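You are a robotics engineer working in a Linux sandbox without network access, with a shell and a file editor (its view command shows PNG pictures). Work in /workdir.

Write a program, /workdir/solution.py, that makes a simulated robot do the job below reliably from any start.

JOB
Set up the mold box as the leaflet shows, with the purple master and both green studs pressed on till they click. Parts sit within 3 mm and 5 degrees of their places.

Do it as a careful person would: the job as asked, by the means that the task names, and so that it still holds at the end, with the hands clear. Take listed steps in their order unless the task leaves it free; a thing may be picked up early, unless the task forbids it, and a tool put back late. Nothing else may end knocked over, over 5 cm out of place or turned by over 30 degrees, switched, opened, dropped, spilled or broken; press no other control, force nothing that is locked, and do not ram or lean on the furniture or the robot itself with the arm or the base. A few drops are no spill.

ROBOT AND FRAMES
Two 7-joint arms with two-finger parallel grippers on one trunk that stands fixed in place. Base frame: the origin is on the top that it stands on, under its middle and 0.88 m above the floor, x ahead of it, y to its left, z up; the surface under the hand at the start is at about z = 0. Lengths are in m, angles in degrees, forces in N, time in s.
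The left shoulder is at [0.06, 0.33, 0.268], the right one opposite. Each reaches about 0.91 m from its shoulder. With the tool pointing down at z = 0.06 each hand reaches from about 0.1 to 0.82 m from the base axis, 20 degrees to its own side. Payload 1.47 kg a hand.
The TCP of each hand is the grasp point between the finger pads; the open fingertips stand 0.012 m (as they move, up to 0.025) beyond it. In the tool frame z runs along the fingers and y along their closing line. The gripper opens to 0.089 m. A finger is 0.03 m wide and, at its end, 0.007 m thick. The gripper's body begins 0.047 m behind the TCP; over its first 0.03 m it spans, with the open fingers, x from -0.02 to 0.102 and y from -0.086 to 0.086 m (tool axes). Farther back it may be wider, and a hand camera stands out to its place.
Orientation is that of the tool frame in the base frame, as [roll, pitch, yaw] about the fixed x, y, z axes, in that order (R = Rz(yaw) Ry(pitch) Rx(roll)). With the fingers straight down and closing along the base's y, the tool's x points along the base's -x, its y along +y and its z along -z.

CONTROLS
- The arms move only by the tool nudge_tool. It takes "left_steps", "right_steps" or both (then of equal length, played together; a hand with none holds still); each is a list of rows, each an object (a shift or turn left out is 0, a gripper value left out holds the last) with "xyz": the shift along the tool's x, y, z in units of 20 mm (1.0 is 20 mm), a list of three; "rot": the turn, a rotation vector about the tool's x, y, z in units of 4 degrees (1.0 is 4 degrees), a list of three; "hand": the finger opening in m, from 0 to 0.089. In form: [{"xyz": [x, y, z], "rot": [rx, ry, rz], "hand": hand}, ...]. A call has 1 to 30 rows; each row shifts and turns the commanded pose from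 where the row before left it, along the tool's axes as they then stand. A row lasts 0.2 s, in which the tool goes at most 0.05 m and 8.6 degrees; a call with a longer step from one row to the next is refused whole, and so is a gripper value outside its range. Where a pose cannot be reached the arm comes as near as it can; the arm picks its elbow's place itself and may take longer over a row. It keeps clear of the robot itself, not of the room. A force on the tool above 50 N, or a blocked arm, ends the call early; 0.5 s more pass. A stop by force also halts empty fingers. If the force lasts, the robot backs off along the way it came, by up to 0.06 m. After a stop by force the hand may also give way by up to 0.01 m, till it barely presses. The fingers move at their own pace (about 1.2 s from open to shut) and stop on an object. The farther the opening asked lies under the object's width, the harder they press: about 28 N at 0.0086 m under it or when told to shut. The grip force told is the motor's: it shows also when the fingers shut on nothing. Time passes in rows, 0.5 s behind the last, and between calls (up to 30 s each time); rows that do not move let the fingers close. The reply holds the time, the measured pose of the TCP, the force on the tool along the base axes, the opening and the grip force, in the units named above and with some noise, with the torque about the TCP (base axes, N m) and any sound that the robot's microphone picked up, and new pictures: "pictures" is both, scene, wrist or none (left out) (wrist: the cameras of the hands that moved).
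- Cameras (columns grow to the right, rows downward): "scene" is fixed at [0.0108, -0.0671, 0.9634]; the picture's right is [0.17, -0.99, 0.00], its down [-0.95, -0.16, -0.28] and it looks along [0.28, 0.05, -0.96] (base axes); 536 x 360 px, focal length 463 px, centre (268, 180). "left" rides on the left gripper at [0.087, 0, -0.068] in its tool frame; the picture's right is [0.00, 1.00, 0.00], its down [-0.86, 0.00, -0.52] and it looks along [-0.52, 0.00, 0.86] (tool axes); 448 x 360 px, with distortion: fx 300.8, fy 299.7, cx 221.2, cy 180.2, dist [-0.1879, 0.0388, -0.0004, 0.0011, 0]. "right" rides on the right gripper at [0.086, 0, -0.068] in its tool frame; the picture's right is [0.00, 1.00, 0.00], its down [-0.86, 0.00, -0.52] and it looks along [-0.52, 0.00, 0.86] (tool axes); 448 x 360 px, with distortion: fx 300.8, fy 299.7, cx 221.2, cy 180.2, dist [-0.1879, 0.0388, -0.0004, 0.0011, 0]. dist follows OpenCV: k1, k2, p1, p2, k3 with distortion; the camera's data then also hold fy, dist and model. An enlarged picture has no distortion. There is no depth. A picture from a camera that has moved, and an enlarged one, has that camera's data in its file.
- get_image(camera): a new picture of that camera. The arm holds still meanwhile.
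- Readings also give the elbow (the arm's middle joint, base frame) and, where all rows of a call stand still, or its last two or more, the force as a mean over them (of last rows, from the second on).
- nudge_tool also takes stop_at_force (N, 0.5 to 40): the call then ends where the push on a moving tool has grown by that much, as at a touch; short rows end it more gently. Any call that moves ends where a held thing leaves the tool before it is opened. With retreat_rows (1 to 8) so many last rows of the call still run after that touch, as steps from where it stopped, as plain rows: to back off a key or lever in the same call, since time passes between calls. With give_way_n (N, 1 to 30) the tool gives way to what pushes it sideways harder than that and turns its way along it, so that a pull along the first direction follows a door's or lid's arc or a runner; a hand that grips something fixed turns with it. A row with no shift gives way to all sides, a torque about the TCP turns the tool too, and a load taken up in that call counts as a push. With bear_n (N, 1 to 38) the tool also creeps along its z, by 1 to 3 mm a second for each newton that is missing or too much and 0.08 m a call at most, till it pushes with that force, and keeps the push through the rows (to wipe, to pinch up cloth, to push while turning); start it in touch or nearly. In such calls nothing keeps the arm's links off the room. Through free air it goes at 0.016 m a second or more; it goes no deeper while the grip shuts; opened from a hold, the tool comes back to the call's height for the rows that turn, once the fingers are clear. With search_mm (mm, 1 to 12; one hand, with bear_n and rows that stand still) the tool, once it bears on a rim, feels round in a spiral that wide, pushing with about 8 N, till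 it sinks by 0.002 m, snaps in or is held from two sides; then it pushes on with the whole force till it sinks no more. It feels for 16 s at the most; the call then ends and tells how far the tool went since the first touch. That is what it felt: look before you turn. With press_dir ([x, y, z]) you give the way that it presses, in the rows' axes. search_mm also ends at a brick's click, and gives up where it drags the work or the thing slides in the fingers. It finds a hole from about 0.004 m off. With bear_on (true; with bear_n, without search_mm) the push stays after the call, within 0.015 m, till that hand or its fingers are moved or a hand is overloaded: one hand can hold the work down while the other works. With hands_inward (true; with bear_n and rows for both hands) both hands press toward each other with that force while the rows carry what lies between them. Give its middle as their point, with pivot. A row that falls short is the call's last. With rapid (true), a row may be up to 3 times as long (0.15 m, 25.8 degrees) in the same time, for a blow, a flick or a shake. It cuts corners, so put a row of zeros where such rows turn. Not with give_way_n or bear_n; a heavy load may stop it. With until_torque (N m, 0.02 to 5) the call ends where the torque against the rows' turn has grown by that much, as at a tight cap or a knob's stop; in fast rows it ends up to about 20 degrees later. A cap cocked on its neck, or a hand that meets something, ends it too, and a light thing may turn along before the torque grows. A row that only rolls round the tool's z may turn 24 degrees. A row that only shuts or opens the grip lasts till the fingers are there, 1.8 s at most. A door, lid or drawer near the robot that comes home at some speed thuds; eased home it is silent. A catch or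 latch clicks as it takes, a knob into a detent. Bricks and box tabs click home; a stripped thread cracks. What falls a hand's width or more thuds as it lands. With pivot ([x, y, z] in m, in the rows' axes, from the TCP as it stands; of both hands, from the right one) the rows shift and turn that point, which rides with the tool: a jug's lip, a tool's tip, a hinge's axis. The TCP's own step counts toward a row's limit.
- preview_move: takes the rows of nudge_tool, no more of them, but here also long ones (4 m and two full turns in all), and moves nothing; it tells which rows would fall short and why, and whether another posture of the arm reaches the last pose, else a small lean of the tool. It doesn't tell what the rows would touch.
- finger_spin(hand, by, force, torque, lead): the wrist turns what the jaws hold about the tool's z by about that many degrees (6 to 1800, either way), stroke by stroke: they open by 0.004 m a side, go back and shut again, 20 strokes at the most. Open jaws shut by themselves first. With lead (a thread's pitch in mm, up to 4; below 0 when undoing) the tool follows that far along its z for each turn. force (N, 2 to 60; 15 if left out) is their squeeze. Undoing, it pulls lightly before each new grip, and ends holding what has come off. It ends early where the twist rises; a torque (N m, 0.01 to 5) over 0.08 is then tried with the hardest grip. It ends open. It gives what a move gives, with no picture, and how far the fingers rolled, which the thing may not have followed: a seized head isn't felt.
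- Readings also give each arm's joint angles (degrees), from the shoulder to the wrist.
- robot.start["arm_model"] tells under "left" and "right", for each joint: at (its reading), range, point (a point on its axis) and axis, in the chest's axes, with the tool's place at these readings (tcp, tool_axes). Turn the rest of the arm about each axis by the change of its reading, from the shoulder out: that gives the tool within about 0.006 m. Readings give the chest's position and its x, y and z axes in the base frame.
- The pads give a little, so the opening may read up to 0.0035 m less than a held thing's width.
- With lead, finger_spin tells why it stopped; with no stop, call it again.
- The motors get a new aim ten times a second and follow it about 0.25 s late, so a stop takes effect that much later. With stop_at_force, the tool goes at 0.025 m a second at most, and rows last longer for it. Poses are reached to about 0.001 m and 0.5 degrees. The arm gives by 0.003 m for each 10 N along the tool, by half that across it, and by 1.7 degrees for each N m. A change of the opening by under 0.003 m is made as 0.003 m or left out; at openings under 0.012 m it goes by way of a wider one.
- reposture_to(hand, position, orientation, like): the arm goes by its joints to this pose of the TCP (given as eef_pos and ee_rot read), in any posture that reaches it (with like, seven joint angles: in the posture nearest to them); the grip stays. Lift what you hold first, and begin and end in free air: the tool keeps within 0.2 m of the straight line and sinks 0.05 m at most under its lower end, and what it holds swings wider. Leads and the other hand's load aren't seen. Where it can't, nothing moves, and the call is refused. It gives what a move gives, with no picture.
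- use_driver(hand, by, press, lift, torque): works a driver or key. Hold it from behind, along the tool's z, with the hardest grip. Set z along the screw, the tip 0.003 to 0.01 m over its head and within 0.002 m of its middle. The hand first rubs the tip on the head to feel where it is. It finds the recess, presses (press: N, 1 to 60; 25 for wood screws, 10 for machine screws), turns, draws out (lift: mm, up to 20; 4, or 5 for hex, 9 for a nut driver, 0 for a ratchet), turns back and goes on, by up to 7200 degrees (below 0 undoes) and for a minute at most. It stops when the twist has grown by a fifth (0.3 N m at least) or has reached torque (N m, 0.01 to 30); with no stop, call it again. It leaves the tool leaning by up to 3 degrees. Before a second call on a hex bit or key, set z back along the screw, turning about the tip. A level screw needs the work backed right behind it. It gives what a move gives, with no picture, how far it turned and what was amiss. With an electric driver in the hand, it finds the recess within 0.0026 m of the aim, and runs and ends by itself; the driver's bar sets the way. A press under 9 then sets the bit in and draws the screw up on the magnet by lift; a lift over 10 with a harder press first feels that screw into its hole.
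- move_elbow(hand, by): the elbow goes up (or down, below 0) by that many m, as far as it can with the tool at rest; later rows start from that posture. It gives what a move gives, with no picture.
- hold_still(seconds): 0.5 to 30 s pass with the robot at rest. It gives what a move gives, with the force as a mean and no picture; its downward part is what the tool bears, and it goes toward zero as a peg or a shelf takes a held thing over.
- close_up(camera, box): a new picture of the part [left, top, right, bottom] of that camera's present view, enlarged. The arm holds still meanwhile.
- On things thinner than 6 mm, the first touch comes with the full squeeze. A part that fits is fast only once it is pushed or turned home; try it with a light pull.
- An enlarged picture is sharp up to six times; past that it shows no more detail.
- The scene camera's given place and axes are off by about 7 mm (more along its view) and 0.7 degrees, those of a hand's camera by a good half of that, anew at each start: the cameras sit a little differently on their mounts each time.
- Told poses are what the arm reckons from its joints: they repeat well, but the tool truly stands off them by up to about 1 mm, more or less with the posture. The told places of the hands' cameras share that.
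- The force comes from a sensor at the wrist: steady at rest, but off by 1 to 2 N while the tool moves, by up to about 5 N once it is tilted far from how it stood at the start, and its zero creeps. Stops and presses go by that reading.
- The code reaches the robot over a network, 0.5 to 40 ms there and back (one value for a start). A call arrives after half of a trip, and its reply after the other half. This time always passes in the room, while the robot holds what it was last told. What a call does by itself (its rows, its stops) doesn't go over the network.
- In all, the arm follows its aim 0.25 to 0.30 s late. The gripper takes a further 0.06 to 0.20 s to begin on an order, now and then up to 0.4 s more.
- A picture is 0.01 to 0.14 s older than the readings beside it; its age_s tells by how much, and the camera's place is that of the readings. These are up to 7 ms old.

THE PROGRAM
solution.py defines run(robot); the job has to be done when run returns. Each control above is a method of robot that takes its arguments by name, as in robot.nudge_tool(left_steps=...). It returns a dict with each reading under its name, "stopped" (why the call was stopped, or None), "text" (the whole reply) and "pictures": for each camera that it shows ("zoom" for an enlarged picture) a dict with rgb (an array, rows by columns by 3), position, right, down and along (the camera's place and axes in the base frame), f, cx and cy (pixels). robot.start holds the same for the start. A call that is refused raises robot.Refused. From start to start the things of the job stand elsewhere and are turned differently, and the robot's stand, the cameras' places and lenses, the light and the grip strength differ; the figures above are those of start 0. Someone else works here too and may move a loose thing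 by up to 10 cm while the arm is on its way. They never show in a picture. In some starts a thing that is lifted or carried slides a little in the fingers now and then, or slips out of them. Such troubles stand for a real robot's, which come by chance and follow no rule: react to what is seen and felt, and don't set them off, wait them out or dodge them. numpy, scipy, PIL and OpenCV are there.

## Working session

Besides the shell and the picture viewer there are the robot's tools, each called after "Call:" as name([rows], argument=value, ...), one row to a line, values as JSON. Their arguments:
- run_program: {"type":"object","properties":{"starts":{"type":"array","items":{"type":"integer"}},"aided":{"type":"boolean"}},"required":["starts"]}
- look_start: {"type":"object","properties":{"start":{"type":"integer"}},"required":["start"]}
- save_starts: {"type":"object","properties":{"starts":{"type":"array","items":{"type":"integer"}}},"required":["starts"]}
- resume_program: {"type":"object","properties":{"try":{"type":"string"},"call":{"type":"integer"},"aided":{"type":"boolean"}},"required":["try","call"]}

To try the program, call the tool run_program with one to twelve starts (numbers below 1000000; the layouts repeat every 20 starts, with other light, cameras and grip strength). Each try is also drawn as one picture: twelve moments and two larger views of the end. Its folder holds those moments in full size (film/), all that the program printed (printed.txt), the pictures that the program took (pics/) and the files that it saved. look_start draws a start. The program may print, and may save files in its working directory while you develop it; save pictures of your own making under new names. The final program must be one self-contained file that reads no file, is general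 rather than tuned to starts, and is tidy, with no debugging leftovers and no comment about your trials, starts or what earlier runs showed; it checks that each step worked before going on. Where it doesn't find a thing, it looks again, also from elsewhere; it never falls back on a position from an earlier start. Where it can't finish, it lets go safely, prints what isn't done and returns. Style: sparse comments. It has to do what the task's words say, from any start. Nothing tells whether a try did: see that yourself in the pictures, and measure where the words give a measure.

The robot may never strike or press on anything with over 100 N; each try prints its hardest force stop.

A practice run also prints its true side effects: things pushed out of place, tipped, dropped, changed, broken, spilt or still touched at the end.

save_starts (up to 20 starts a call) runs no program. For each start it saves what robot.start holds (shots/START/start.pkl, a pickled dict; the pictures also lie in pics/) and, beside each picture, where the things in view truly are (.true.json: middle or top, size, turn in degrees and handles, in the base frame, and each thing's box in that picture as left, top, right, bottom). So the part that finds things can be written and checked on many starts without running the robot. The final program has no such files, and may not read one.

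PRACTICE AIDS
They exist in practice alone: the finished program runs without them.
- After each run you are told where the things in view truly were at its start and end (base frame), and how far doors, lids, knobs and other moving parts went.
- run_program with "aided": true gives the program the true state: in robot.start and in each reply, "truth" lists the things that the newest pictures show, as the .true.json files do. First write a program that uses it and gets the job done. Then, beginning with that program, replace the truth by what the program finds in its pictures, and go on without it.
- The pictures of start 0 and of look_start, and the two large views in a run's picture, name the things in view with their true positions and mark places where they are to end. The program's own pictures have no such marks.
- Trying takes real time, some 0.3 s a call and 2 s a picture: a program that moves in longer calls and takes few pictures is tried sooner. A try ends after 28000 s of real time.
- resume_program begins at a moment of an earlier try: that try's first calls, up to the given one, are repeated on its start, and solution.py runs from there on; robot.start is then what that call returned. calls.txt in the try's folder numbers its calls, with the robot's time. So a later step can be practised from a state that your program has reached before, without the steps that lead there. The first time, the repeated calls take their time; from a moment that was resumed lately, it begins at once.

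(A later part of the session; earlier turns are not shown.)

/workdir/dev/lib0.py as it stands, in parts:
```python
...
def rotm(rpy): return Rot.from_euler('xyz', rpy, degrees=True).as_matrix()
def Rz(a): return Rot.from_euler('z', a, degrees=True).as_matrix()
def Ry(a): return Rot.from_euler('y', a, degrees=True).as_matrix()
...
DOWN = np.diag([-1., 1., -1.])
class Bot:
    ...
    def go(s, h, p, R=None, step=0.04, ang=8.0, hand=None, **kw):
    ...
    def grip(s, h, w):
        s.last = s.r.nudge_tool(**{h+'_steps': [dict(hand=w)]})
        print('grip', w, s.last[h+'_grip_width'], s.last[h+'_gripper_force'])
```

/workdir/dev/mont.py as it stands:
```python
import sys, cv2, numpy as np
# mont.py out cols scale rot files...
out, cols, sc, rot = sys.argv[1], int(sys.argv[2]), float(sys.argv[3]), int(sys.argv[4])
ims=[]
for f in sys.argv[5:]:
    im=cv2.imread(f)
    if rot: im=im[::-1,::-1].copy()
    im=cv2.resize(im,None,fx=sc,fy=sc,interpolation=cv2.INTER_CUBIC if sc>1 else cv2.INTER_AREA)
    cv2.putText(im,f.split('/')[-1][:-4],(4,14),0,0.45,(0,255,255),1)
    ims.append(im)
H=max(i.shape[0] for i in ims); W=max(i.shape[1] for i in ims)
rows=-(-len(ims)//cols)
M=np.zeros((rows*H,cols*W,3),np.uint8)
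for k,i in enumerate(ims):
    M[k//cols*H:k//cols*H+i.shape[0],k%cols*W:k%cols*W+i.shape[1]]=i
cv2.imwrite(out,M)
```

View /workdir/v/a.png

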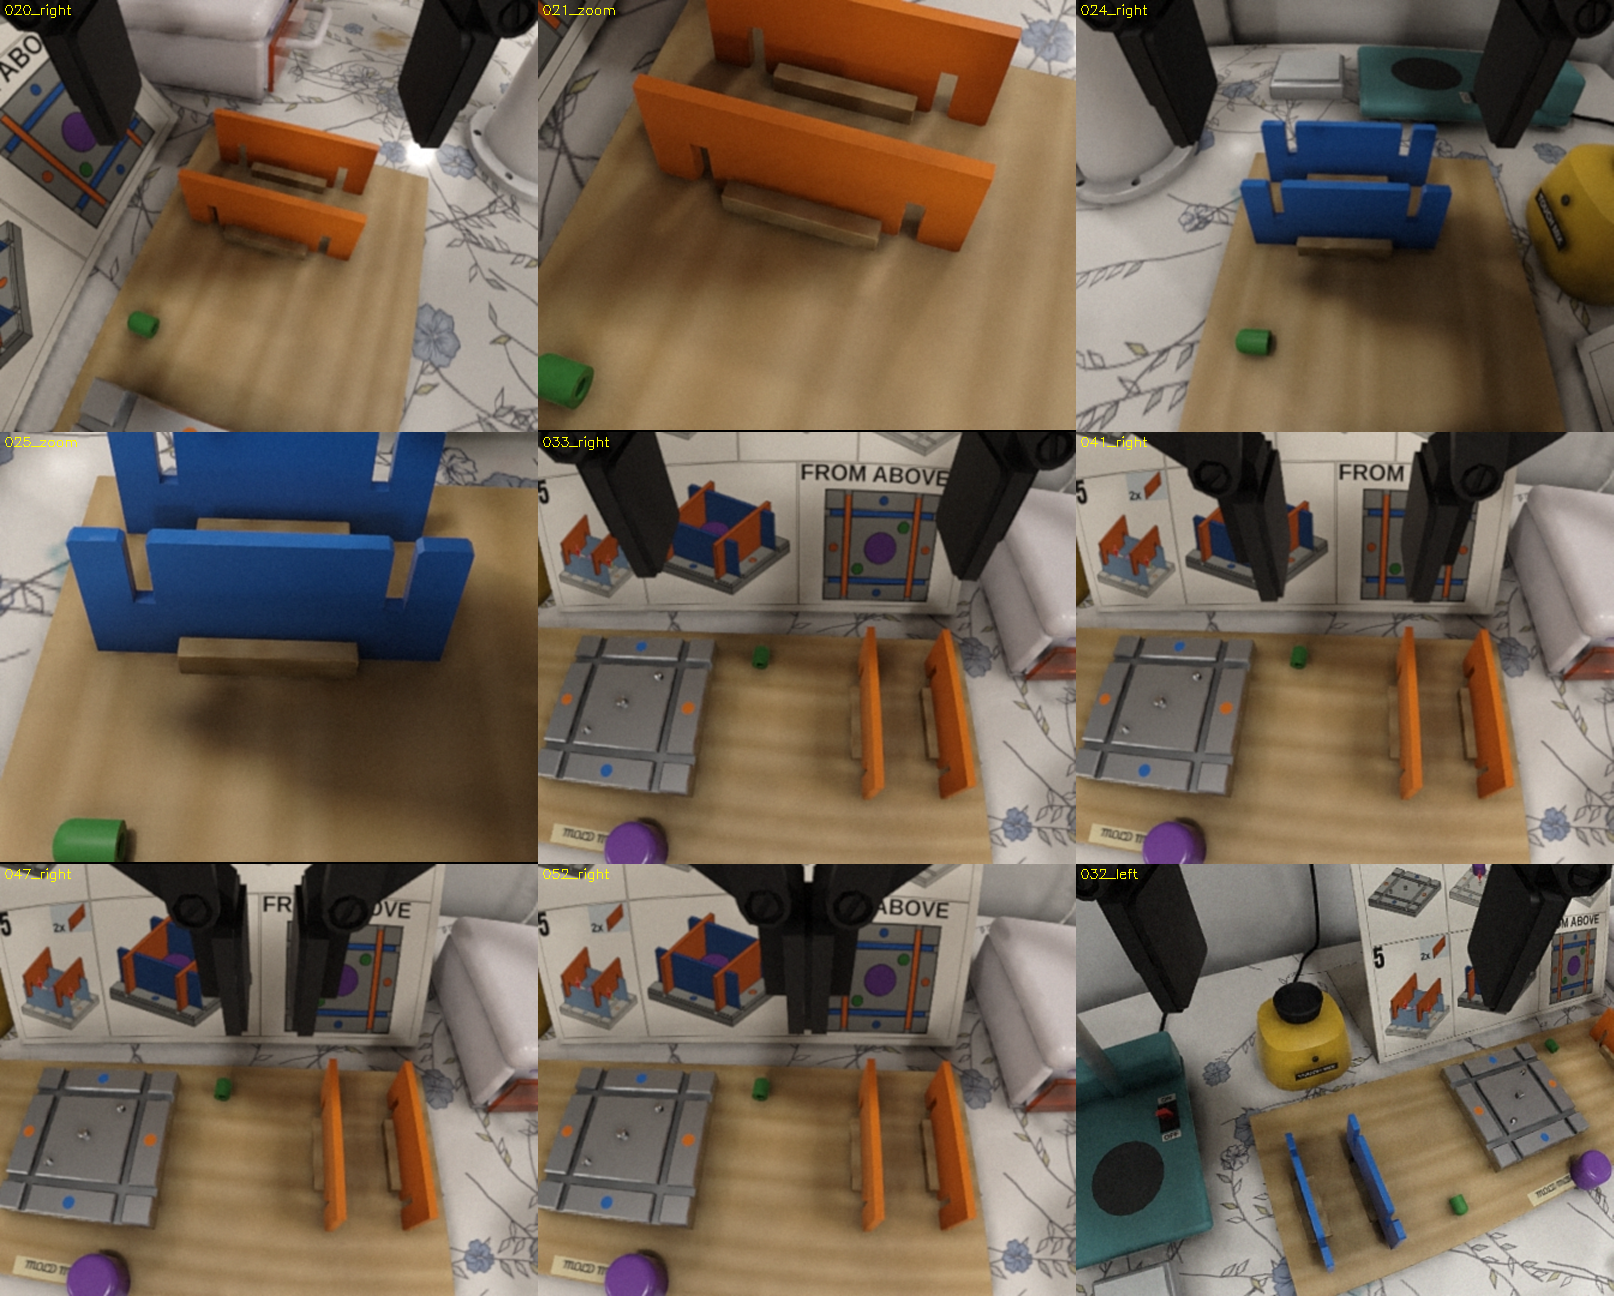

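```bash
cd /workdir; cat > dev/cal1.py <<'EOF'
import pickle, numpy as np, cv2, sys
from scipy.optimize import least_squares
from scipy.spatial.transform import Rotation as Rot
sys.path.insert(0,'dev'); from lib0 import *
np.set_printoptions(precision=4,suppress=True,linewidth=150)
log=pickle.load(open('runs/004_start0/log.pkl','rb'))
def K(p): return np.array([[p['f'],0,p['cx']],[0,p.get('fy',p['f']),p['cy']],[0,0,1]])
def Rc(p):
    M=np.array([p['right'],p['down'],p['along']]).T
    u,_,v=np.linalg.svd(M); return u@v
def proj(p,X,d=np.zeros(6)):
    R=Rc(p); c=p['position']+R@d[:3]; R=R@Rot.from_rotvec(d[3:]).as_matrix()
    Y=(np.atleast_2d(X)-c)@R
    return cv2.projectPoints(Y,np.zeros(3),np.zeros(3),K(p),p.get('dist',np.zeros(5)))[0][:,0]
def dots(b,z,r):
    return np.array([[b[0]+r*np.cos(b[2]+k*np.pi/2),b[1]+r*np.sin(b[2]+k*np.pi/2),z] for k in range(4)])
if __name__=='__main__':
  obs=[]
  for r in log[:12]:
    p=r['pictures'].get('right') or r['pictures']['zoom']
    im=p['rgb'].astype(np.float32)
    if 'right_eef_pos' in r:
        Rt=rotm(r['right_ee_rot']); print('cam in tool',Rt.T@(p['position']-r['right_eef_pos']), (Rt.T@Rc(p))[:,2])
    g=proj(p,dots([0.288,0.028,np.radians(-2)],0.027,0.055))
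    for k,(u,v) in enumerate(g):
        w=int(p['f']*0.013/0.2)
        u0,v0=int(u)-w,int(v)-w
        if u0<0 or v0<0 or u0+2*w>=im.shape[1] or v0+2*w>=im.shape[0]: continue
        s=im[v0:v0+2*w,u0:u0+2*w]; c=(s[...,2]-s[...,0])*(1 if k%2==0 else -1)
        lo=np.median(c); hi=np.percentile(c,99); a=np.clip(((c-lo)/(hi-lo)-0.25)/0.5,0,1)
        n,l,st,ce=cv2.connectedComponentsWithStats((a>0).astype(np.uint8))
        j=1+np.argmin(np.hypot(ce[1:,0]-w,ce[1:,1]-w)+1000*(st[1:,4]<30)); a=a*(l==j)
        yy,xx=np.mgrid[:2*w,:2*w]
        obs.append((p,k,np.array([u0+(a*xx).sum()/a.sum(),v0+(a*yy).sum()/a.sum()]),a.sum()))
  for off in (0,0.5):
    def res(x):
        D=dots(x[6:9],x[9],x[10])
        return np.concatenate([(proj(p,D[k],x[:6])[0]-uv-off)*300/p['f'] for p,k,uv,a in obs])
    s=least_squares(res,[0,0,0,0,0,0,0.288,0.028,-0.03,0.027,0.055],x_scale=1e-3,loss='soft_l1')
    print(off,s.x,np.degrees(s.x[3:6]),np.degrees(s.x[8]),np.sqrt(np.mean(s.fun**2)))
  print(s.fun.reshape(-1,2).round(2).tolist())
  pickle.dump(s.x,open('dev/cal1.pkl','wb'))
EOF
python3 dev/cal1.py
```

```text
cam in tool [ 0.0862 -0.0001 -0.0673] [-0.516  -0.001   0.8566]
cam in tool [ 0.086  -0.0004 -0.0675] [-0.5176  0.0007  0.8556]
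cam in tool [ 0.086  -0.0002 -0.0673] [-0.5162 -0.0007  0.8565]
cam in tool [ 0.0863 -0.0002 -0.0674] [-0.5174  0.0002  0.8558]
cam in tool [ 0.0865 -0.0003 -0.0676] [-0.5167 -0.0006  0.8561]
cam in tool [ 0.0866  0.0001 -0.067 ] [-0.517   0.0001  0.856 ]
cam in tool [ 0.0866  0.0002 -0.0671] [-0.5168 -0.0004  0.8561]
cam in tool [ 0.0865 -0.0004 -0.0672] [-0.5175 -0.0013  0.8557]
cam in tool [ 0.0859  0.0001 -0.0677] [-0.5165 -0.0002  0.8563]
cam in tool [ 0.0862  0.0001 -0.0674] [-0.5167 -0.0009  0.8562]
cam in tool [ 0.0863  0.0001 -0.0676] [-0.5163 -0.0002  0.8564]
0 [-0.0002 -0.0008  0.0009 -0.0082 -0.0053 -0.0068  0.2879  0.028  -0.0323  0.026   0.0547] [-0.4708 -0.3043 -0.3882] -1.8507518544498753 0.5562512317189509
0.5 [-0.0001 -0.0008  0.001  -0.0065 -0.0074 -0.006   0.2879  0.028  -0.0331  0.026   0.0547] [-0.3749 -0.424  -0.3413] -1.897854876119524 0.5713835380940645
[[-0.16, 0.3], [-0.13, 0.07], [-0.06, -0.16], [-0.42, 0.27], [0.44, -1.15], [0.14, -1.29], [0.09, -1.02], [0.3, -0.97], [-0.15, 0.5], [-0.2, 0.49], [-0.06, 0.42], [-0.05, 0.42], [0.42, -0.14], [0.58, -0.58], [0.41, -0.8], [0.35, -0.48], [0.82, -0.06], [0.71, -0.17], [0.76, -0.51], [1.25, -0.44], [-0.8, -0.17], [-0.43, 0.23], [-0.24, -0.1], [-0.25, -0.34], [-0.37, 0.16], [-0.27, 0.08], [-0.43, 0.02], [-0.23, 0.09], [-0.04, 0.16], [-0.02, 0.13], [0.04, -0.08], [0.25, 0.05], [-0.04, -0.48], [-0.16, -0.64], [-0.2, -0.65], [-0.13, -0.38], [-0.23, -0.05], [-0.2, -0.08], [-0.26, -0.19], [-0.23, -0.06], [-0.03, 0.97], [-0.22, 1.49], [0.46, 1.5], [0.44, 0.87], [-0.54, 1.74], [-0.08, 1.82], [-0.03, 1.29]]
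```

```bash
cd /workdir; cat > dev/rect.py <<'EOF'
import sys; sys.path.insert(0,'dev')
from cal1 import *
def rect(p,o,ex,ey,wx,wy,res,d,grid=0.01):
    xs=np.arange(wx[0],wx[1],res); ys=np.arange(wy[1],wy[0],-res)
    X,Y=np.meshgrid(xs,ys); P=np.array(o)+X[...,None]*ex+Y[...,None]*ey
    uv=proj(p,P.reshape(-1,3),d).reshape(X.shape+(2,)).astype(np.float32)
    im=cv2.remap(p['rgb'][:,:,::-1].copy(),uv[...,0],uv[...,1],cv2.INTER_CUBIC)
    for g in np.arange(np.ceil(wx[0]/grid)*grid,wx[1],grid):
        for k in np.arange(np.ceil(wy[0]/grid)*grid,wy[1],grid):
            c=(int(round((g-wx[0])/res)),int(round((wy[1]-k)/res)))
            cv2.drawMarker(im,c,(0,255,255) if abs(g)>1e-6 and abs(k)>1e-6 else (0,0,255),cv2.MARKER_CROSS,7,1)
    return im
if __name__=='__main__':
    x=pickle.load(open('dev/cal1.pkl','rb')); d=x[:6]
    a=x[8]; ex=np.array([np.cos(a),np.sin(a),0]); ey=np.array([-np.sin(a),np.cos(a),0]); ez=np.array([0,0,1.])
    p=log[11]['pictures']['zoom']
    # refit the base in this one picture
    A=rect(p,[x[6]-0.0009,x[7],0.026],-ey,ex,(-.07,.07),(-.07,.07),0.00015,d)
    B=rect(log[15]['pictures']['zoom'],np.array([0.259,0.224,0.009])-0.003*ey,ex,ez,(-.07,.07),(-.005,.065),0.00015,d)
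    C=rect(log[13]['pictures']['zoom'],np.array([0.281,-0.166,0.009])+0.003*ey,ex,ez,(-.07,.07),(-.005,.065),0.00015,d)
    n=min(A.shape[0],B.shape[0]+C.shape[0])
    cv2.imwrite('v/a.png',np.hstack([A[:n],np.vstack([B,C])[:n]]))
EOF
python3 dev/rect.py
```

```text
(no output)
```

View /workdir/v/a.png

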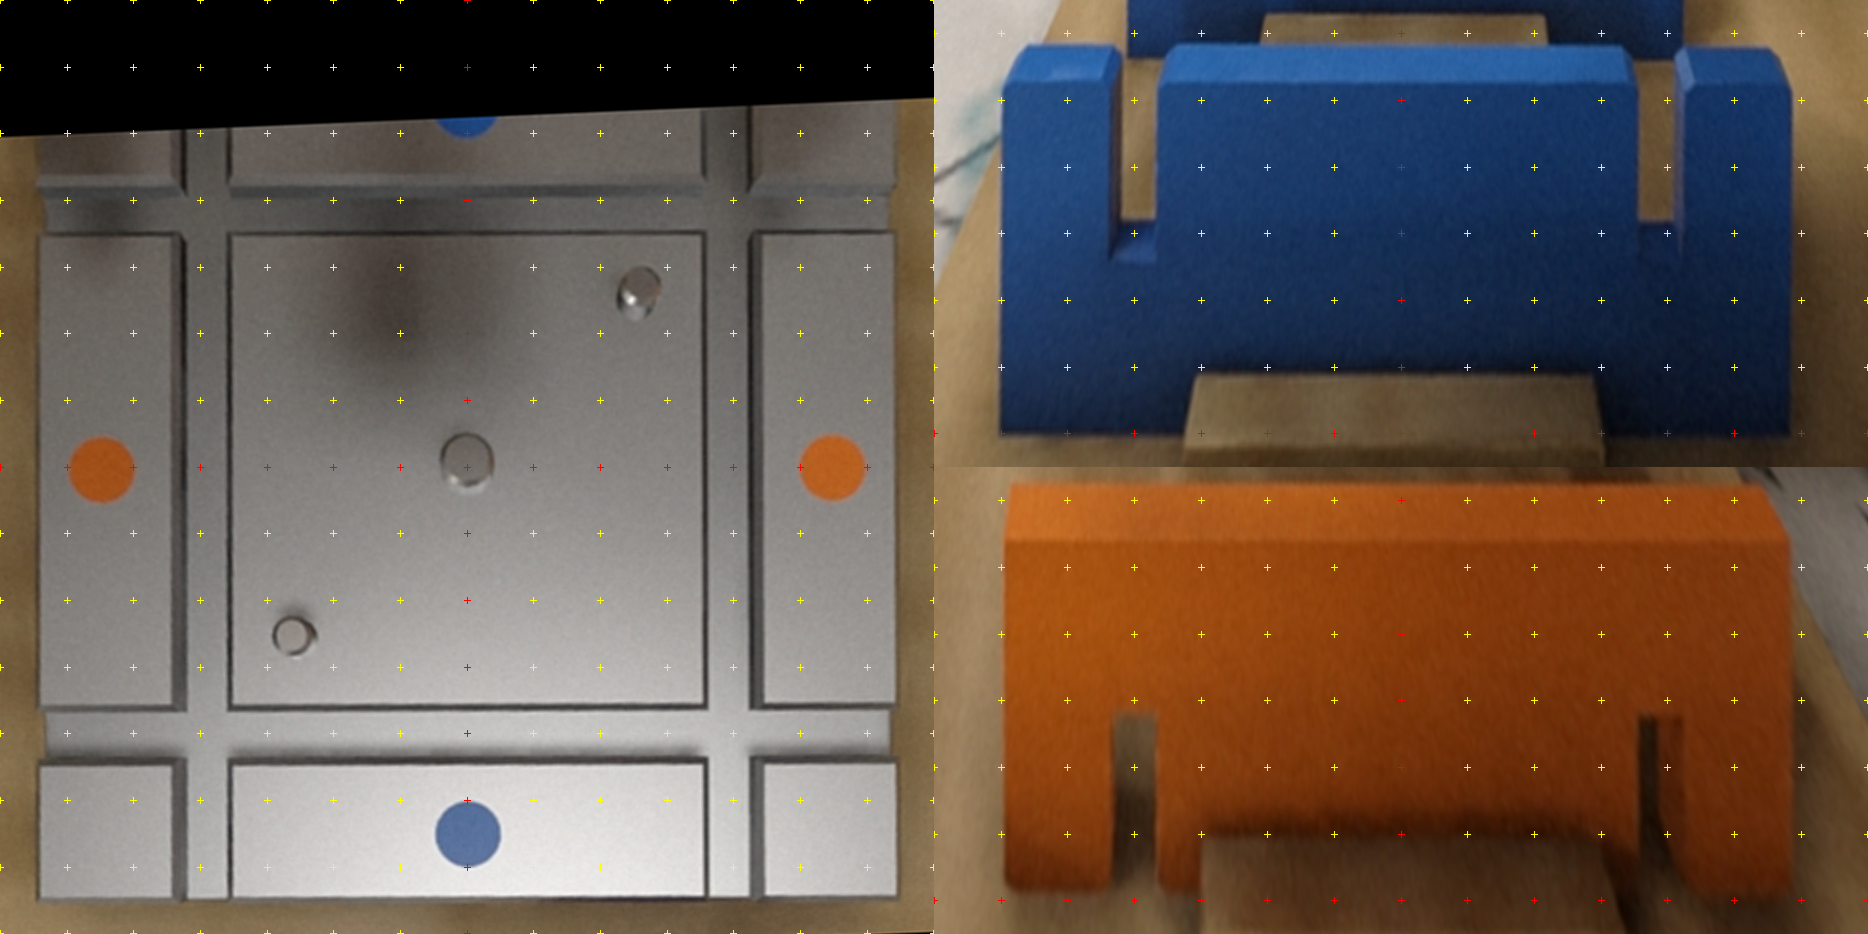

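```bash
cd /workdir; cat dev/lib0.py > solution.py; cat >> solution.py <<'EOF'
def short(r, h='right'):
    return ' '.join(str(r[k]) for k in ('clock', h+'_eef_pos', h+'_ee_rot', h+'_force', h+'_grip_width')) + ' ' + str(r['stopped'])
def extra(r):
    return [l for l in r['text'].split('\n') if not l.startswith(('left_','right_','chest','clock'))]
def run(robot):
    b = Bot(robot)
    r = robot.reposture_to(hand='left', position=[0.30,0.22,0.36], orientation=[180,0,180]); b.last = r
    print(short(r,'left'), r['left_joint angles'], extra(r), [k for k in r])
    r = b.go('right', [0.26, -0.09, 0.12], DOWN)
    for i in range(3):
        r = robot.hold_still(seconds=0.5); print(short(r))
    for i in range(6):
        r = robot.nudge_tool(right_steps=[dict(xyz=[0,0.015,0])]); print('0.3mm', short(r))
    for i in range(3):
        r = robot.nudge_tool(right_steps=[dict(xyz=[0,-0.015,0])]); print('-0.3mm', short(r))
    for i in range(4):
        r = robot.nudge_tool(right_steps=[dict(rot=[0,0,0.05])]); print('0.2deg', short(r))
    b.last = r
    p = robot.preview_move(right_steps=[dict(xyz=[0,25,0])]); print(p)
    p = robot.preview_move(right_steps=[dict(xyz=[9,0,3]), dict(xyz=[0,4,0])]); print(p['text'])
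    p = robot.preview_move(right_steps=[dict(xyz=[0,1,0])]); print(p['text'])
    for pos in ([0.5,-0.06,0.1], [0.418,-0.42,0.05], [0.26,-0.09,-0.02]):
        try:
            r = robot.reposture_to(hand='right', position=pos, orientation=[180,0,180]); print('went', short(r), extra(r)); b.last = r
            break
        except robot.Refused as e: print('refused', e)
    b.go('right', [0.26, -0.09, 0.12], DOWN)
    for w in (0.089, 0.05, 0.025, 0.014, 0.0):
        b.go('right', [0.26, -0.10, 0.05], Rz(-90)@DOWN, hand=w)
        b.grip('right', w)
        r = robot.nudge_tool(right_steps=[dict(xyz=[0,0,0.1])]*20, stop_at_force=4); print(w, short(r), extra(r))
        r = robot.hold_still(seconds=0.5); print(short(r)); b.last = r
    b.go('right', [0.26, -0.10, 0.15])
    r = robot.reposture_to(hand='right', position=[0.27,-0.12,0.25], orientation=[180,0,180], like=[60,-20,-10,120,0,80,-130]); b.last = r
    print(short(r), r['right_joint angles'], extra(r))
    R = Rz(-90)@Ry(-59)@DOWN
    r = robot.reposture_to(hand='left', position=[0.27,0.08,0.29], orientation=list(Rot.from_matrix(R).as_euler('xyz',degrees=True))); b.last = r
    print(short(r,'left'), r['left_joint angles'], extra(r))
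    log = []
    for yaw in (0, -90):
        b.go('right', [0.27, -0.12, 0.25], Rz(yaw)@DOWN)
        for w in (0.089, 0.025):
            b.grip('right', w)
            log.append(robot.get_image(camera='left'))
            log.append(robot.close_up(camera='left', box=[112,20,336,200]))
    pickle.dump(log, open('log.pkl','wb'))
EOF
```

```text
(no output)
```

Call:
run_program(starts=[0], aided=true)

```text
start 0: the program ran to its end; ended at 73 s after 60 calls; force stops 0; side effects: none; picture: runs/005_start0/film.png
truly, at the start (base frame, m): grooved base middle [0.288, 0.028, 0.022], turned -92.0 degrees; blue wall middle [0.261, 0.284, 0.036], turned -2.0 degrees; orange wall middle [0.281, -0.166, 0.036], turned -2.0 degrees; blue wall middle [0.259, 0.224, 0.036], turned -2.0 degrees; orange wall middle [0.279, -0.226, 0.036], turned -2.0 degrees; paperweight master middle [0.179, -0.002, 0.023], turned -149.0 degrees; locating stud middle [0.21, 0.152, 0.016], turned 177.0 degrees; locating stud middle [0.341, -0.079, 0.016], turned -3.0 degrees; paint shaker rubber cup middle [0.453, 0.23, 0.082], slid to -0.0 (shut 0.0, open 0.004); paint shaker plug middle [0.673, 0.15, 0.24], turned -90.0 degrees; paint shaker middle [0.453, 0.23, 0.035], turned -90.0 degrees; paint shaker cord middle [0.627, 0.167, 0.062]; mold box leaflet middle [0.495, -0.06, 0.133], turned -90.0 degrees; resin stirrer head middle [0.396, 0.45, 0.299], slid to 0.0 (shut 0.0, open 0.11); ultraviolet lamp middle [0.418, -0.42, 0.048], turned -90.0 degrees; resin stirrer paddle middle [0.348, 0.45, 0.184], turned to 0.0 degrees (shut 0.0, open 360.0)
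truly, at the end (base frame, m): grooved base middle [0.288, 0.028, 0.022], turned -92.0 degrees; blue wall middle [0.261, 0.284, 0.036], turned -2.0 degrees; orange wall middle [0.281, -0.166, 0.036], turned -2.0 degrees; blue wall middle [0.259, 0.224, 0.036], turned -2.0 degrees; orange wall middle [0.279, -0.226, 0.036], turned -2.0 degrees; paperweight master middle [0.179, -0.002, 0.023], turned -149.0 degrees; locating stud middle [0.21, 0.152, 0.016], turned -12.0 degrees; locating stud middle [0.341, -0.079, 0.016], turned 149.0 degrees; mold making board middle [0.273, 0.029, 0.01], turned -92.0 degrees; paint shaker rubber cup middle [0.453, 0.23, 0.082], slid to -0.0 (shut 0.0, open 0.004); mold box leaflet middle [0.563, -0.058, 0.133], turned -90.0 degrees; paint shaker middle [0.453, 0.23, 0.035], turned -90.0 degrees; ultraviolet lamp middle [0.418, -0.42, 0.048], turned -90.0 degrees; resin stirrer head middle [0.396, 0.45, 0.299], slid to 0.0 (shut 0.0, open 0.11); ultraviolet lamp tray middle [0.375, -0.42, 0.019], slid to 0.0 (shut 0.0, open 0.13); ultraviolet lamp start button middle [0.368, -0.485, 0.1], slid to -0.0 (shut 0.0, open 0.003)
truly, parts that move: paint shaker rubber cup slides from 0 (shut) to 4 (open) mm: -0 at the start, -0 to -0 on the way, -0 at the end; resin stirrer head slides from 0 (shut) to 110 (open) mm: 0 at the start, 0 to 0 on the way, 0 at the end; resin stirrer paddle turns from 0 (shut) to 360 (open) degrees: 0 at the start, 0 to 0 on the way, 0 at the end; ultraviolet lamp start button slides from 0 (shut) to 3 (open) mm: -0 at the start, -0 to -0 on the way, -0 at the end; ultraviolet lamp tray slides from 0 (shut) to 130 (open) mm: 0 at the start, 0 to 0 on the way, 0 at the end; resin stirrer power switch turns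 from 0 (shut) to 40 (open) degrees: -0 at the start, -0 to -0 on the way, -0 at the end
along as the tool got ["right joints allow a turn about the tool's z of: [260.0, -130.0]", "stopped in row 10 (right hand): the force on the tool changed by as much as was asked; the commanded pose now lies on the row's line, as far along as the tool got"]
41.6 [0.2601, -0.1001, 0.0341] [-179.8, 0.1, 89.9] [-0.5, -0.2, 0.9] 0.0249 None
go right [ 0.26 -0.1   0.05] err [-1.1  0.3  0. ] ang 0.3 F [0.1, 0.0, -0.1] w 0.014 None [21.0, -11.2, 31.0, 162.4, 11.8, 27.6, -48.9]
grip 0.014 0.014 0.1
0.014 46.3 [0.2595, -0.0995, 0.0341] [179.7, 0.0, 89.9] [0.0, -0.1, 0.3] 0.014 stopped in row 10 (right hand): the force on the tool changed by as much as was asked; the commanded pose now lies on the row's line, as far along as the tool got ["right joints allow a turn about the tool's z of: [260.0, -130.0]", "stopped in row 10 (right hand): the force on the tool changed by as much as was asked; the commanded pose now lies on the row's line, as far along as the tool got"]
47.4 [0.2595, -0.0996, 0.0342] [179.7, 0.0, 89.9] [-0.1, 0.0, 0.3] 0.014 None
go right [ 0.26 -0.1   0.05] err [-0.4  0.1 -0.3] ang 0.4 F [0.3, -0.1, -0.2] w 0.0 None [21.0, -10.8, 30.6, 162.0, 11.9, 28.0, -49.7]
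grip 0.0 0.0 22.6
0.0 52.1 [0.26, -0.1005, 0.0334] [-179.8, 0.1, 90.4] [-0.2, -0.3, 0.6] 0.0 stopped in row 10 (right hand): the force on the tool changed by as much as was asked; the commanded pose now lies on the row's line, as far along as the tool got ["right joints allow a turn about the tool's z of: [260.0, -130.0]", "stopped in row 10 (right hand): the force on the tool changed by as much as was asked; the commanded pose now lies on the row's line, as far along as the tool got"]
53.1 [0.26, -0.1005, 0.0335] [-179.9, 0.1, 90.3] [0.0, -0.2, 0.2] 0.0 None
go right [ 0.26 -0.1   0.15] err [-0.7  0.  -0.4] ang 0.2 F [-0.1, 0.5, -0.1] w 0.0 None [24.3, -29.5, 24.8, 155.8, 15.2, 52.3, -53.5]
56.6 [0.2701, -0.1199, 0.2506] [179.9, 0.0, -179.7] [0.1, 0.1, -0.3] 0.0 None [56.6, -36.2, -9.6, 144.8, -5.9, 71.1, -129.6] []
61.5 [0.2698, 0.08, 0.2899] [-179.8, 58.8, 90.2] [-0.5, 1.8, 0.8] 0.0888 None [-7.9, -56.3, 18.0, 163.7, 75.1, 83.0, 73.2] []
go right [ 0.27 -0.12  0.25] err [ 0.   0.  -0.8] ang 0.2 F [-0.1, 0.1, -0.1] w 0.0 None [56.5, -36.1, -9.6, 144.9, -5.8, 70.9, -129.5]
grip 0.089 0.0888 0.0
grip 0.025 0.0252 0.0
go right [ 0.27 -0.12  0.25] err [ 0.2 -0.3  0.2] ang 0.2 F [-0.1, 0.5, -0.2] w 0.0252 None [35.8, -35.9, 7.4, 144.8, 4.7, 71.1, -49.6]
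grip 0.089 0.0888 0.1
grip 0.025 0.0244 0.0
```

```bash
cd /workdir/runs/005_start0; sed 's/the commanded pose now lies.*//' printed.txt | cut -c1-520 | head -52; cd /workdir; ls runs/005_start0/pics/*png | tail -8;  python3 dev/mont.py v/a.png 4 1 1 $(ls runs/005_start0/pics/*png | tail -8)
```

```text
1.4 [0.2996, 0.2197, 0.3594] [-180.0, 0.1, -179.9] [-0.1, -0.2, 0.0] 0.0888 None [50.3, -43.6, -15.6, 130.0, -10.7, 92.4, -141.5] [] ['stopped', 'text', 'clock', 'left_eef_pos', 'left_ee_rot', 'left_force', 'left_moment', 'left_grip_width', 'left_gripper_force', 'left_joint angles', 'left_elbow', 'right_eef_pos', 'right_ee_rot', 'right_force', 'right_moment', 'right_grip_width', 'right_gripper_force', 'right_joint angles', 'right_elbow', 'chest position', 'chest axes', 'truth', 'pictures']
go right [ 0.26 -0.09  0.12] err [-0.1 -0.3  0.3] ang 0.2 F [0.2, 0.4, 0.2] w 0.0888 None [86.0, -25.8, -37.2, 156.5, -21.3, 46.8, -113.2]
4.6 [0.2597, -0.0905, 0.1206] [-180.0, 0.0, 179.9] [-0.1, 0.1, -0.1] 0.0888 None
5.7 [0.2597, -0.0905, 0.1206] [-180.0, 0.0, 179.9] [0.1, 0.1, -0.2] 0.0888 None
6.7 [0.2597, -0.0905, 0.1206] [-180.0, 0.0, 179.9] [0.0, 0.1, -0.2] 0.0888 None
0.3mm 7.5 [0.2603, -0.0893, 0.1204] [-180.0, 0.0, 179.9] [-0.4, 0.1, 0.1] 0.0888 None
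0.3mm 8.3 [0.2603, -0.0893, 0.1205] [-180.0, 0.0, 179.9] [-0.5, 0.0, 0.1] 0.0888 None
0.3mm 9.1 [0.2603, -0.0893, 0.1205] [-180.0, 0.0, 179.9] [-0.4, -0.1, -0.1] 0.0888 None
0.3mm 9.9 [0.2599, -0.0881, 0.1205] [-180.0, 0.0, 179.9] [-0.3, 0.1, 0.1] 0.0888 None
0.3mm 10.7 [0.2601, -0.0881, 0.1206] [-180.0, 0.0, 179.9] [-0.2, 0.2, 0.3] 0.0888 None
0.3mm 11.4 [0.26, -0.0881, 0.1206] [-180.0, 0.0, 179.9] [-0.1, 0.1, 0.2] 0.0888 None
-0.3mm 12.2 [0.26, -0.0881, 0.1206] [-180.0, 0.0, 179.9] [-0.3, 0.1, 0.2] 0.0888 None
-0.3mm 13.0 [0.26, -0.0881, 0.1206] [-180.0, 0.0, 179.9] [-0.2, 0.0, 0.2] 0.0888 None
-0.3mm 13.8 [0.2605, -0.0893, 0.1205] [-180.0, 0.0, 179.9] [-0.1, -0.2, 0.1] 0.0888 None
0.2deg 14.6 [0.2603, -0.0893, 0.1204] [-180.0, 0.0, 179.9] [-0.1, -0.1, 0.2] 0.0888 None
0.2deg 15.4 [0.2604, -0.0893, 0.1204] [-180.0, 0.0, 179.4] [0.0, 0.1, 0.0] 0.0888 None
0.2deg 16.2 [0.2603, -0.0893, 0.1203] [-180.0, 0.0, 179.4] [0.1, 0.1, -0.1] 0.0888 None
0.2deg 16.9 [0.2603, -0.0893, 0.1203] [-180.0, 0.0, 179.4] [0.0, 0.2, -0.3] 0.0888 None
{'stopped': None, 'text': 'right hand would fall short: row 1 (row 1: the arm would meet the other arm; short by 0.283 m and 0.0 degrees; no clear posture reaches the last pose from here; it does with the tool turned by [21.0, -22.0, 0.0] degrees about the base axes)', 'right hand would fall short': 'row 1 (row 1: the arm would meet the other arm; short by 0.283 m and 0.0 degrees; no clear posture reaches the last pose from here; it does with the tool turned by [21.0, -22.0, 0.0] degrees about the base axes)', 'tru
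right hand would fall short: row 2 (row 2: the arm would meet the robot's body; short by 0.027 m and 0.0 degrees; no clear posture reaches the last pose from here; it does with the tool turned by [-21.0, 22.0, 0.0] degrees about the base axes)
every row is in reach
went 19.0 [0.4996, -0.0597, 0.1] [-179.8, 0.1, -179.8] [-0.8, 0.3, 0.2] 0.0893 None []
go right [ 0.26 -0.09  0.12] err [ 0.5  0.2 -0.3] ang 0.3 F [0.1, 0.0, -0.6] w 0.0888 None [35.9, -21.9, 14.8, 157.4, 8.0, 43.8, -136.2]
go right [ 0.26 -0.1   0.05] err [-0.4 -0.1  1.1] ang 0.6 F [0.1, 0.1, -0.1] w 0.0888 None [21.0, -11.1, 30.4, 161.9, 12.7, 28.5, -50.0]
grip 0.089 0.0888 0.1
0.089 29.0 [0.2601, -0.0995, 0.0213] [-179.9, 0.0, 89.8] [0.3, 0.3, 0.1] 0.0888 stopped in row 18 (right hand): the force on the tool changed by as much as was asked; 
30.1 [0.2601, -0.0995, 0.0214] [-179.9, -0.1, 89.8] [0.0, 0.3, 0.0] 0.0888 None
go right [ 0.26 -0.1   0.05] err [-0.5 -0.4 -0.3] ang 0.2 F [-0.3, 0.2, -0.1] w 0.0501 None [20.7, -10.9, 30.8, 162.0, 12.0, 28.1, -49.4]
grip 0.05 0.0501 0.1
0.05 34.9 [0.26, -0.1004, 0.0321] [-179.8, 0.1, 89.8] [-0.2, 0.2, 0.7] 0.0501 stopped in row 11 (right hand): the force on the tool changed by as much as was asked; 
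36.0 [0.26, -0.1004, 0.0322] [-179.8, 0.1, 89.9] [-0.1, 0.0, 0.2] 0.0501 None
go right [ 0.26 -0.1   0.05] err [-0.5  0.2 -0.3] ang 0.2 F [0.3, -0.1, -0.1] w 0.0249 None [20.7, -10.8, 30.9, 161.9, 11.9, 28.1, -49.2]
grip 0.025 0.0249 0.1
0.025 40.6 [0.26, -0.1001, 0.0341] [-179.8, 0.1, 89.9] [-0.5, -0.4, 1.1] 0.0249 stopped in row 10 (right hand): the force on the tool changed by as much as was asked; 
41.6 [0.2601, -0.1001, 0.0341] [-179.8, 0.1, 89.9] [-0.5, -0.2, 0.9] 0.0249 None
go right [ 0.26 -0.1   0.05] err [-1.1  0.3  0. ] ang 0.3 F [0.1, 0.0, -0.1] w 0.014 None [21.0, -11.2, 31.0, 162.4, 11.8, 27.6, -48.9]
grip 0.014 0.014 0.1
0.014 46.3 [0.2595, -0.0995, 0.0341] [179.7, 0.0, 89.9] [0.0, -0.1, 0.3] 0.014 stopped in row 10 (right hand): the force on the tool changed by as much as was asked; 
47.4 [0.2595, -0.0996, 0.0342] [179.7, 0.0, 89.9] [-0.1, 0.0, 0.3] 0.014 None
go right [ 0.26 -0.1   0.05] err [-0.4  0.1 -0.3] ang 0.4 F [0.3, -0.1, -0.2] w 0.0 None [21.0, -10.8, 30.6, 162.0, 11.9, 28.0, -49.7]
grip 0.0 0.0 22.6
0.0 52.1 [0.26, -0.1005, 0.0334] [-179.8, 0.1, 90.4] [-0.2, -0.3, 0.6] 0.0 stopped in row 10 (right hand): the force on the tool changed by as much as was asked; 
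53.1 [0.26, -0.1005, 0.0335] [-179.9, 0.1, 90.3] [0.0, -0.2, 0.2] 0.0 None
go right [ 0.26 -0.1   0.15] err [-0.7  0.  -0.4] ang 0.2 F [-0.1, 0.5, -0.1] w 0.0 None [24.3, -29.5, 24.8, 155.8, 15.2, 52.3, -53.5]
56.6 [0.2701, -0.1199, 0.2506] [179.9, 0.0, -179.7] [0.1, 0.1, -0.3] 0.0 None [56.6, -36.2, -9.6, 144.8, -5.9, 71.1, -129.6] []
61.5 [0.2698, 0.08, 0.2899] [-179.8, 58.8, 90.2] [-0.5, 1.8, 0.8] 0.0888 None [-7.9, -56.3, 18.0, 163.7, 75.1, 83.0, 73.2] []
go right [ 0.27 -0.12  0.25] err [ 0.   0.  -0.8] ang 0.2 F [-0.1, 0.1, -0.1] w 0.0 None [56.5, -36.1, -9.6, 144.9, -5.8, 70.9, -129.5]
grip 0.089 0.0888 0.0
grip 0.025 0.0252 0.0
go right [ 0.27 -0.12  0.25] err [ 0.2 -0.3  0.2] ang 0.2 F [-0.1, 0.5, -0.2] w 0.0252 None [35.8, -35.9, 7.4, 144.8, 4.7, 71.1, -49.6]
grip 0.089 0.0888 0.1
grip 0.025 0.0244 0.0
runs/005_start0/pics/059_left.png
runs/005_start0/pics/060_zoom.png
runs/005_start0/pics/062_left.png
runs/005_start0/pics/063_zoom.png
runs/005_start0/pics/067_left.png
runs/005_start0/pics/068_zoom.png
runs/005_start0/pics/070_left.png
runs/005_start0/pics/071_zoom.png
```

View /workdir/v/a.png

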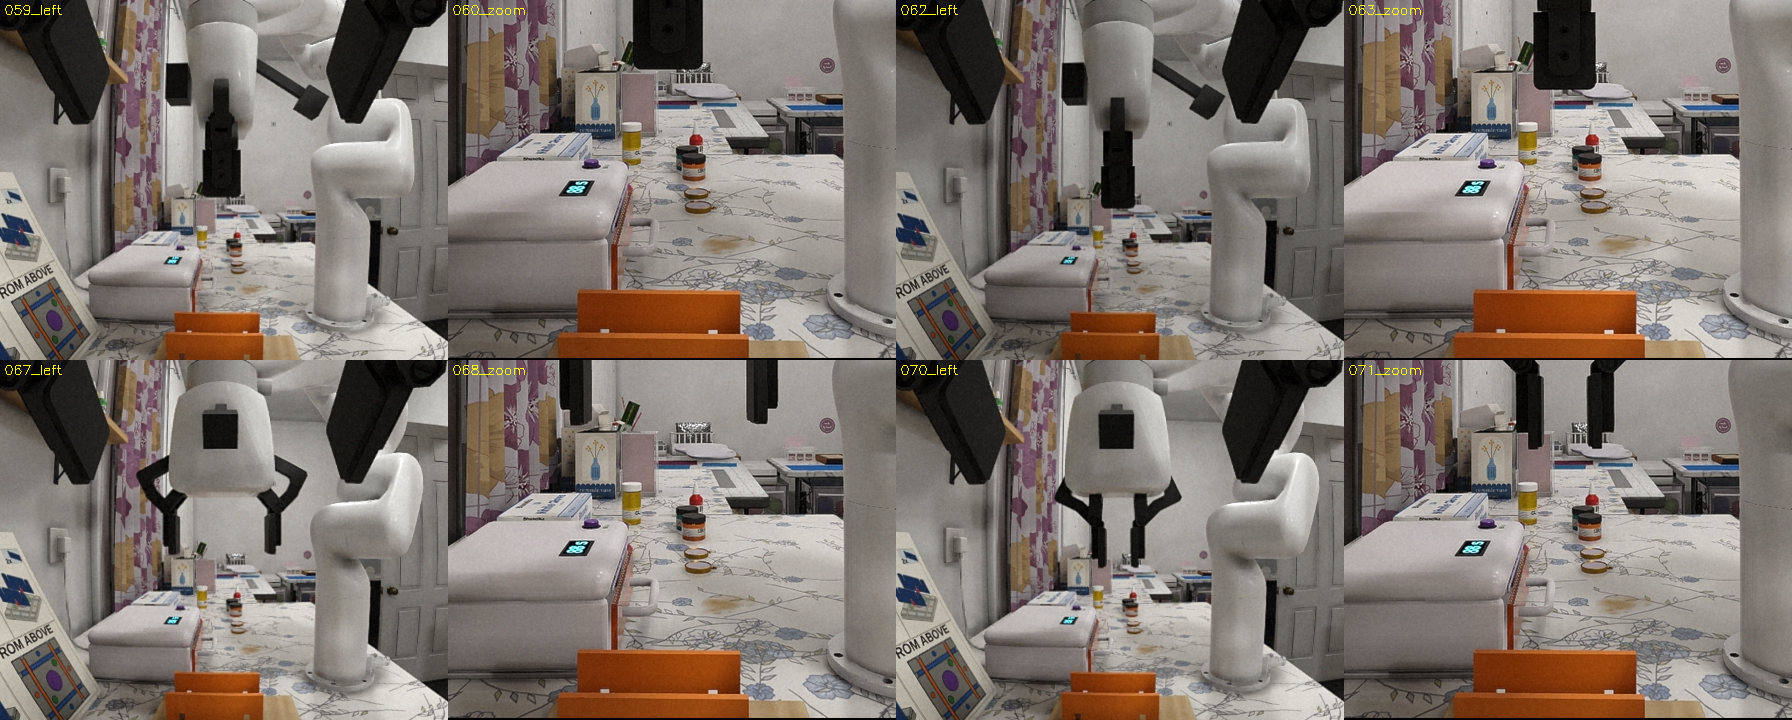

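```bash
cd /workdir; cat > dev/t1.py <<'EOF'
import sys; sys.path.insert(0,'dev')
from rect import *
log=pickle.load(open('runs/005_start0/log.pkl','rb'))
ims=[]
for i,ax in ((2,0),(4,1),(6,1)):
    r=log[i]; p=r['pictures']['left']; Rt=rotm(r['right_ee_rot']) if 'right_ee_rot' in r else None
    o=np.array([0.27,-0.12,0.25]); 
    ims.append(rect(p,o,np.array([-1.,0,0]),np.array([0,0,1.]),(-.11,.13),(-.04,.2),0.0004,np.zeros(6),0.02))
cv2.imwrite('v/a.png',np.hstack(ims))
# the room's left wall, the pole
log=pickle.load(open('runs/004_start0/log.pkl','rb'))
p=log[14]['pictures']['right']
def hit(p,u,v,z):
    n=cv2.undistortPoints(np.array([[[u,v]]],float),K(p),p.get('dist',np.zeros(5)))[0,0]
    d=Rc(p)@np.array([*n,1]); return p['position']+d*(z-p['position'][2])/d[2]
print('wall foot',hit(p,447-(1330-1076)/1.2,359-45/1.2,0))
EOF
python3 dev/t1.py; python3 - <<'EOF'
import pickle,cv2,numpy as np
ims=[]
for s in (10,16,2,14):
    d=pickle.load(open(f'/workdir/shots/{s}/start.pkl','rb')); p=d['pictures']['scene']
    im=cv2.resize(p['rgb'][:,:,::-1],None,fx=1.5,fy=1.5,interpolation=cv2.INTER_CUBIC)
    R=np.array([p['right'],p['down'],p['along']])
    for x in np.arange(-0.2,0.71,0.1):
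        for y in np.arange(-0.5,0.81,0.1):
            c=R@(np.array([x,y,0])-p['position'])
            if c[2]>0.05:
                u,v=int(1.5*(p['f']*c[0]/c[2]+p['cx'])),int(1.5*(p['f']*c[1]/c[2]+p['cy']))
                cv2.drawMarker(im,(u,v),(0,0,255) if abs(x)<1e-6 or abs(y)<1e-6 else (255,0,255),cv2.MARKER_CROSS,7,1)
    ims.append(im); print(s,p['position'])
cv2.imwrite('/workdir/v/b.png',np.vstack([np.hstack(ims[:2]),np.hstack(ims[2:])]))
EOF
```

```text
wall foot [0.2362 0.5607 0.    ]
10 [-0.1979 -0.4627  0.7411]
16 [-0.0501 -0.3369  0.793 ]
2 [-0.0975  0.0042  0.7775]
14 [ 0.1347 -0.6219  0.4829]
```

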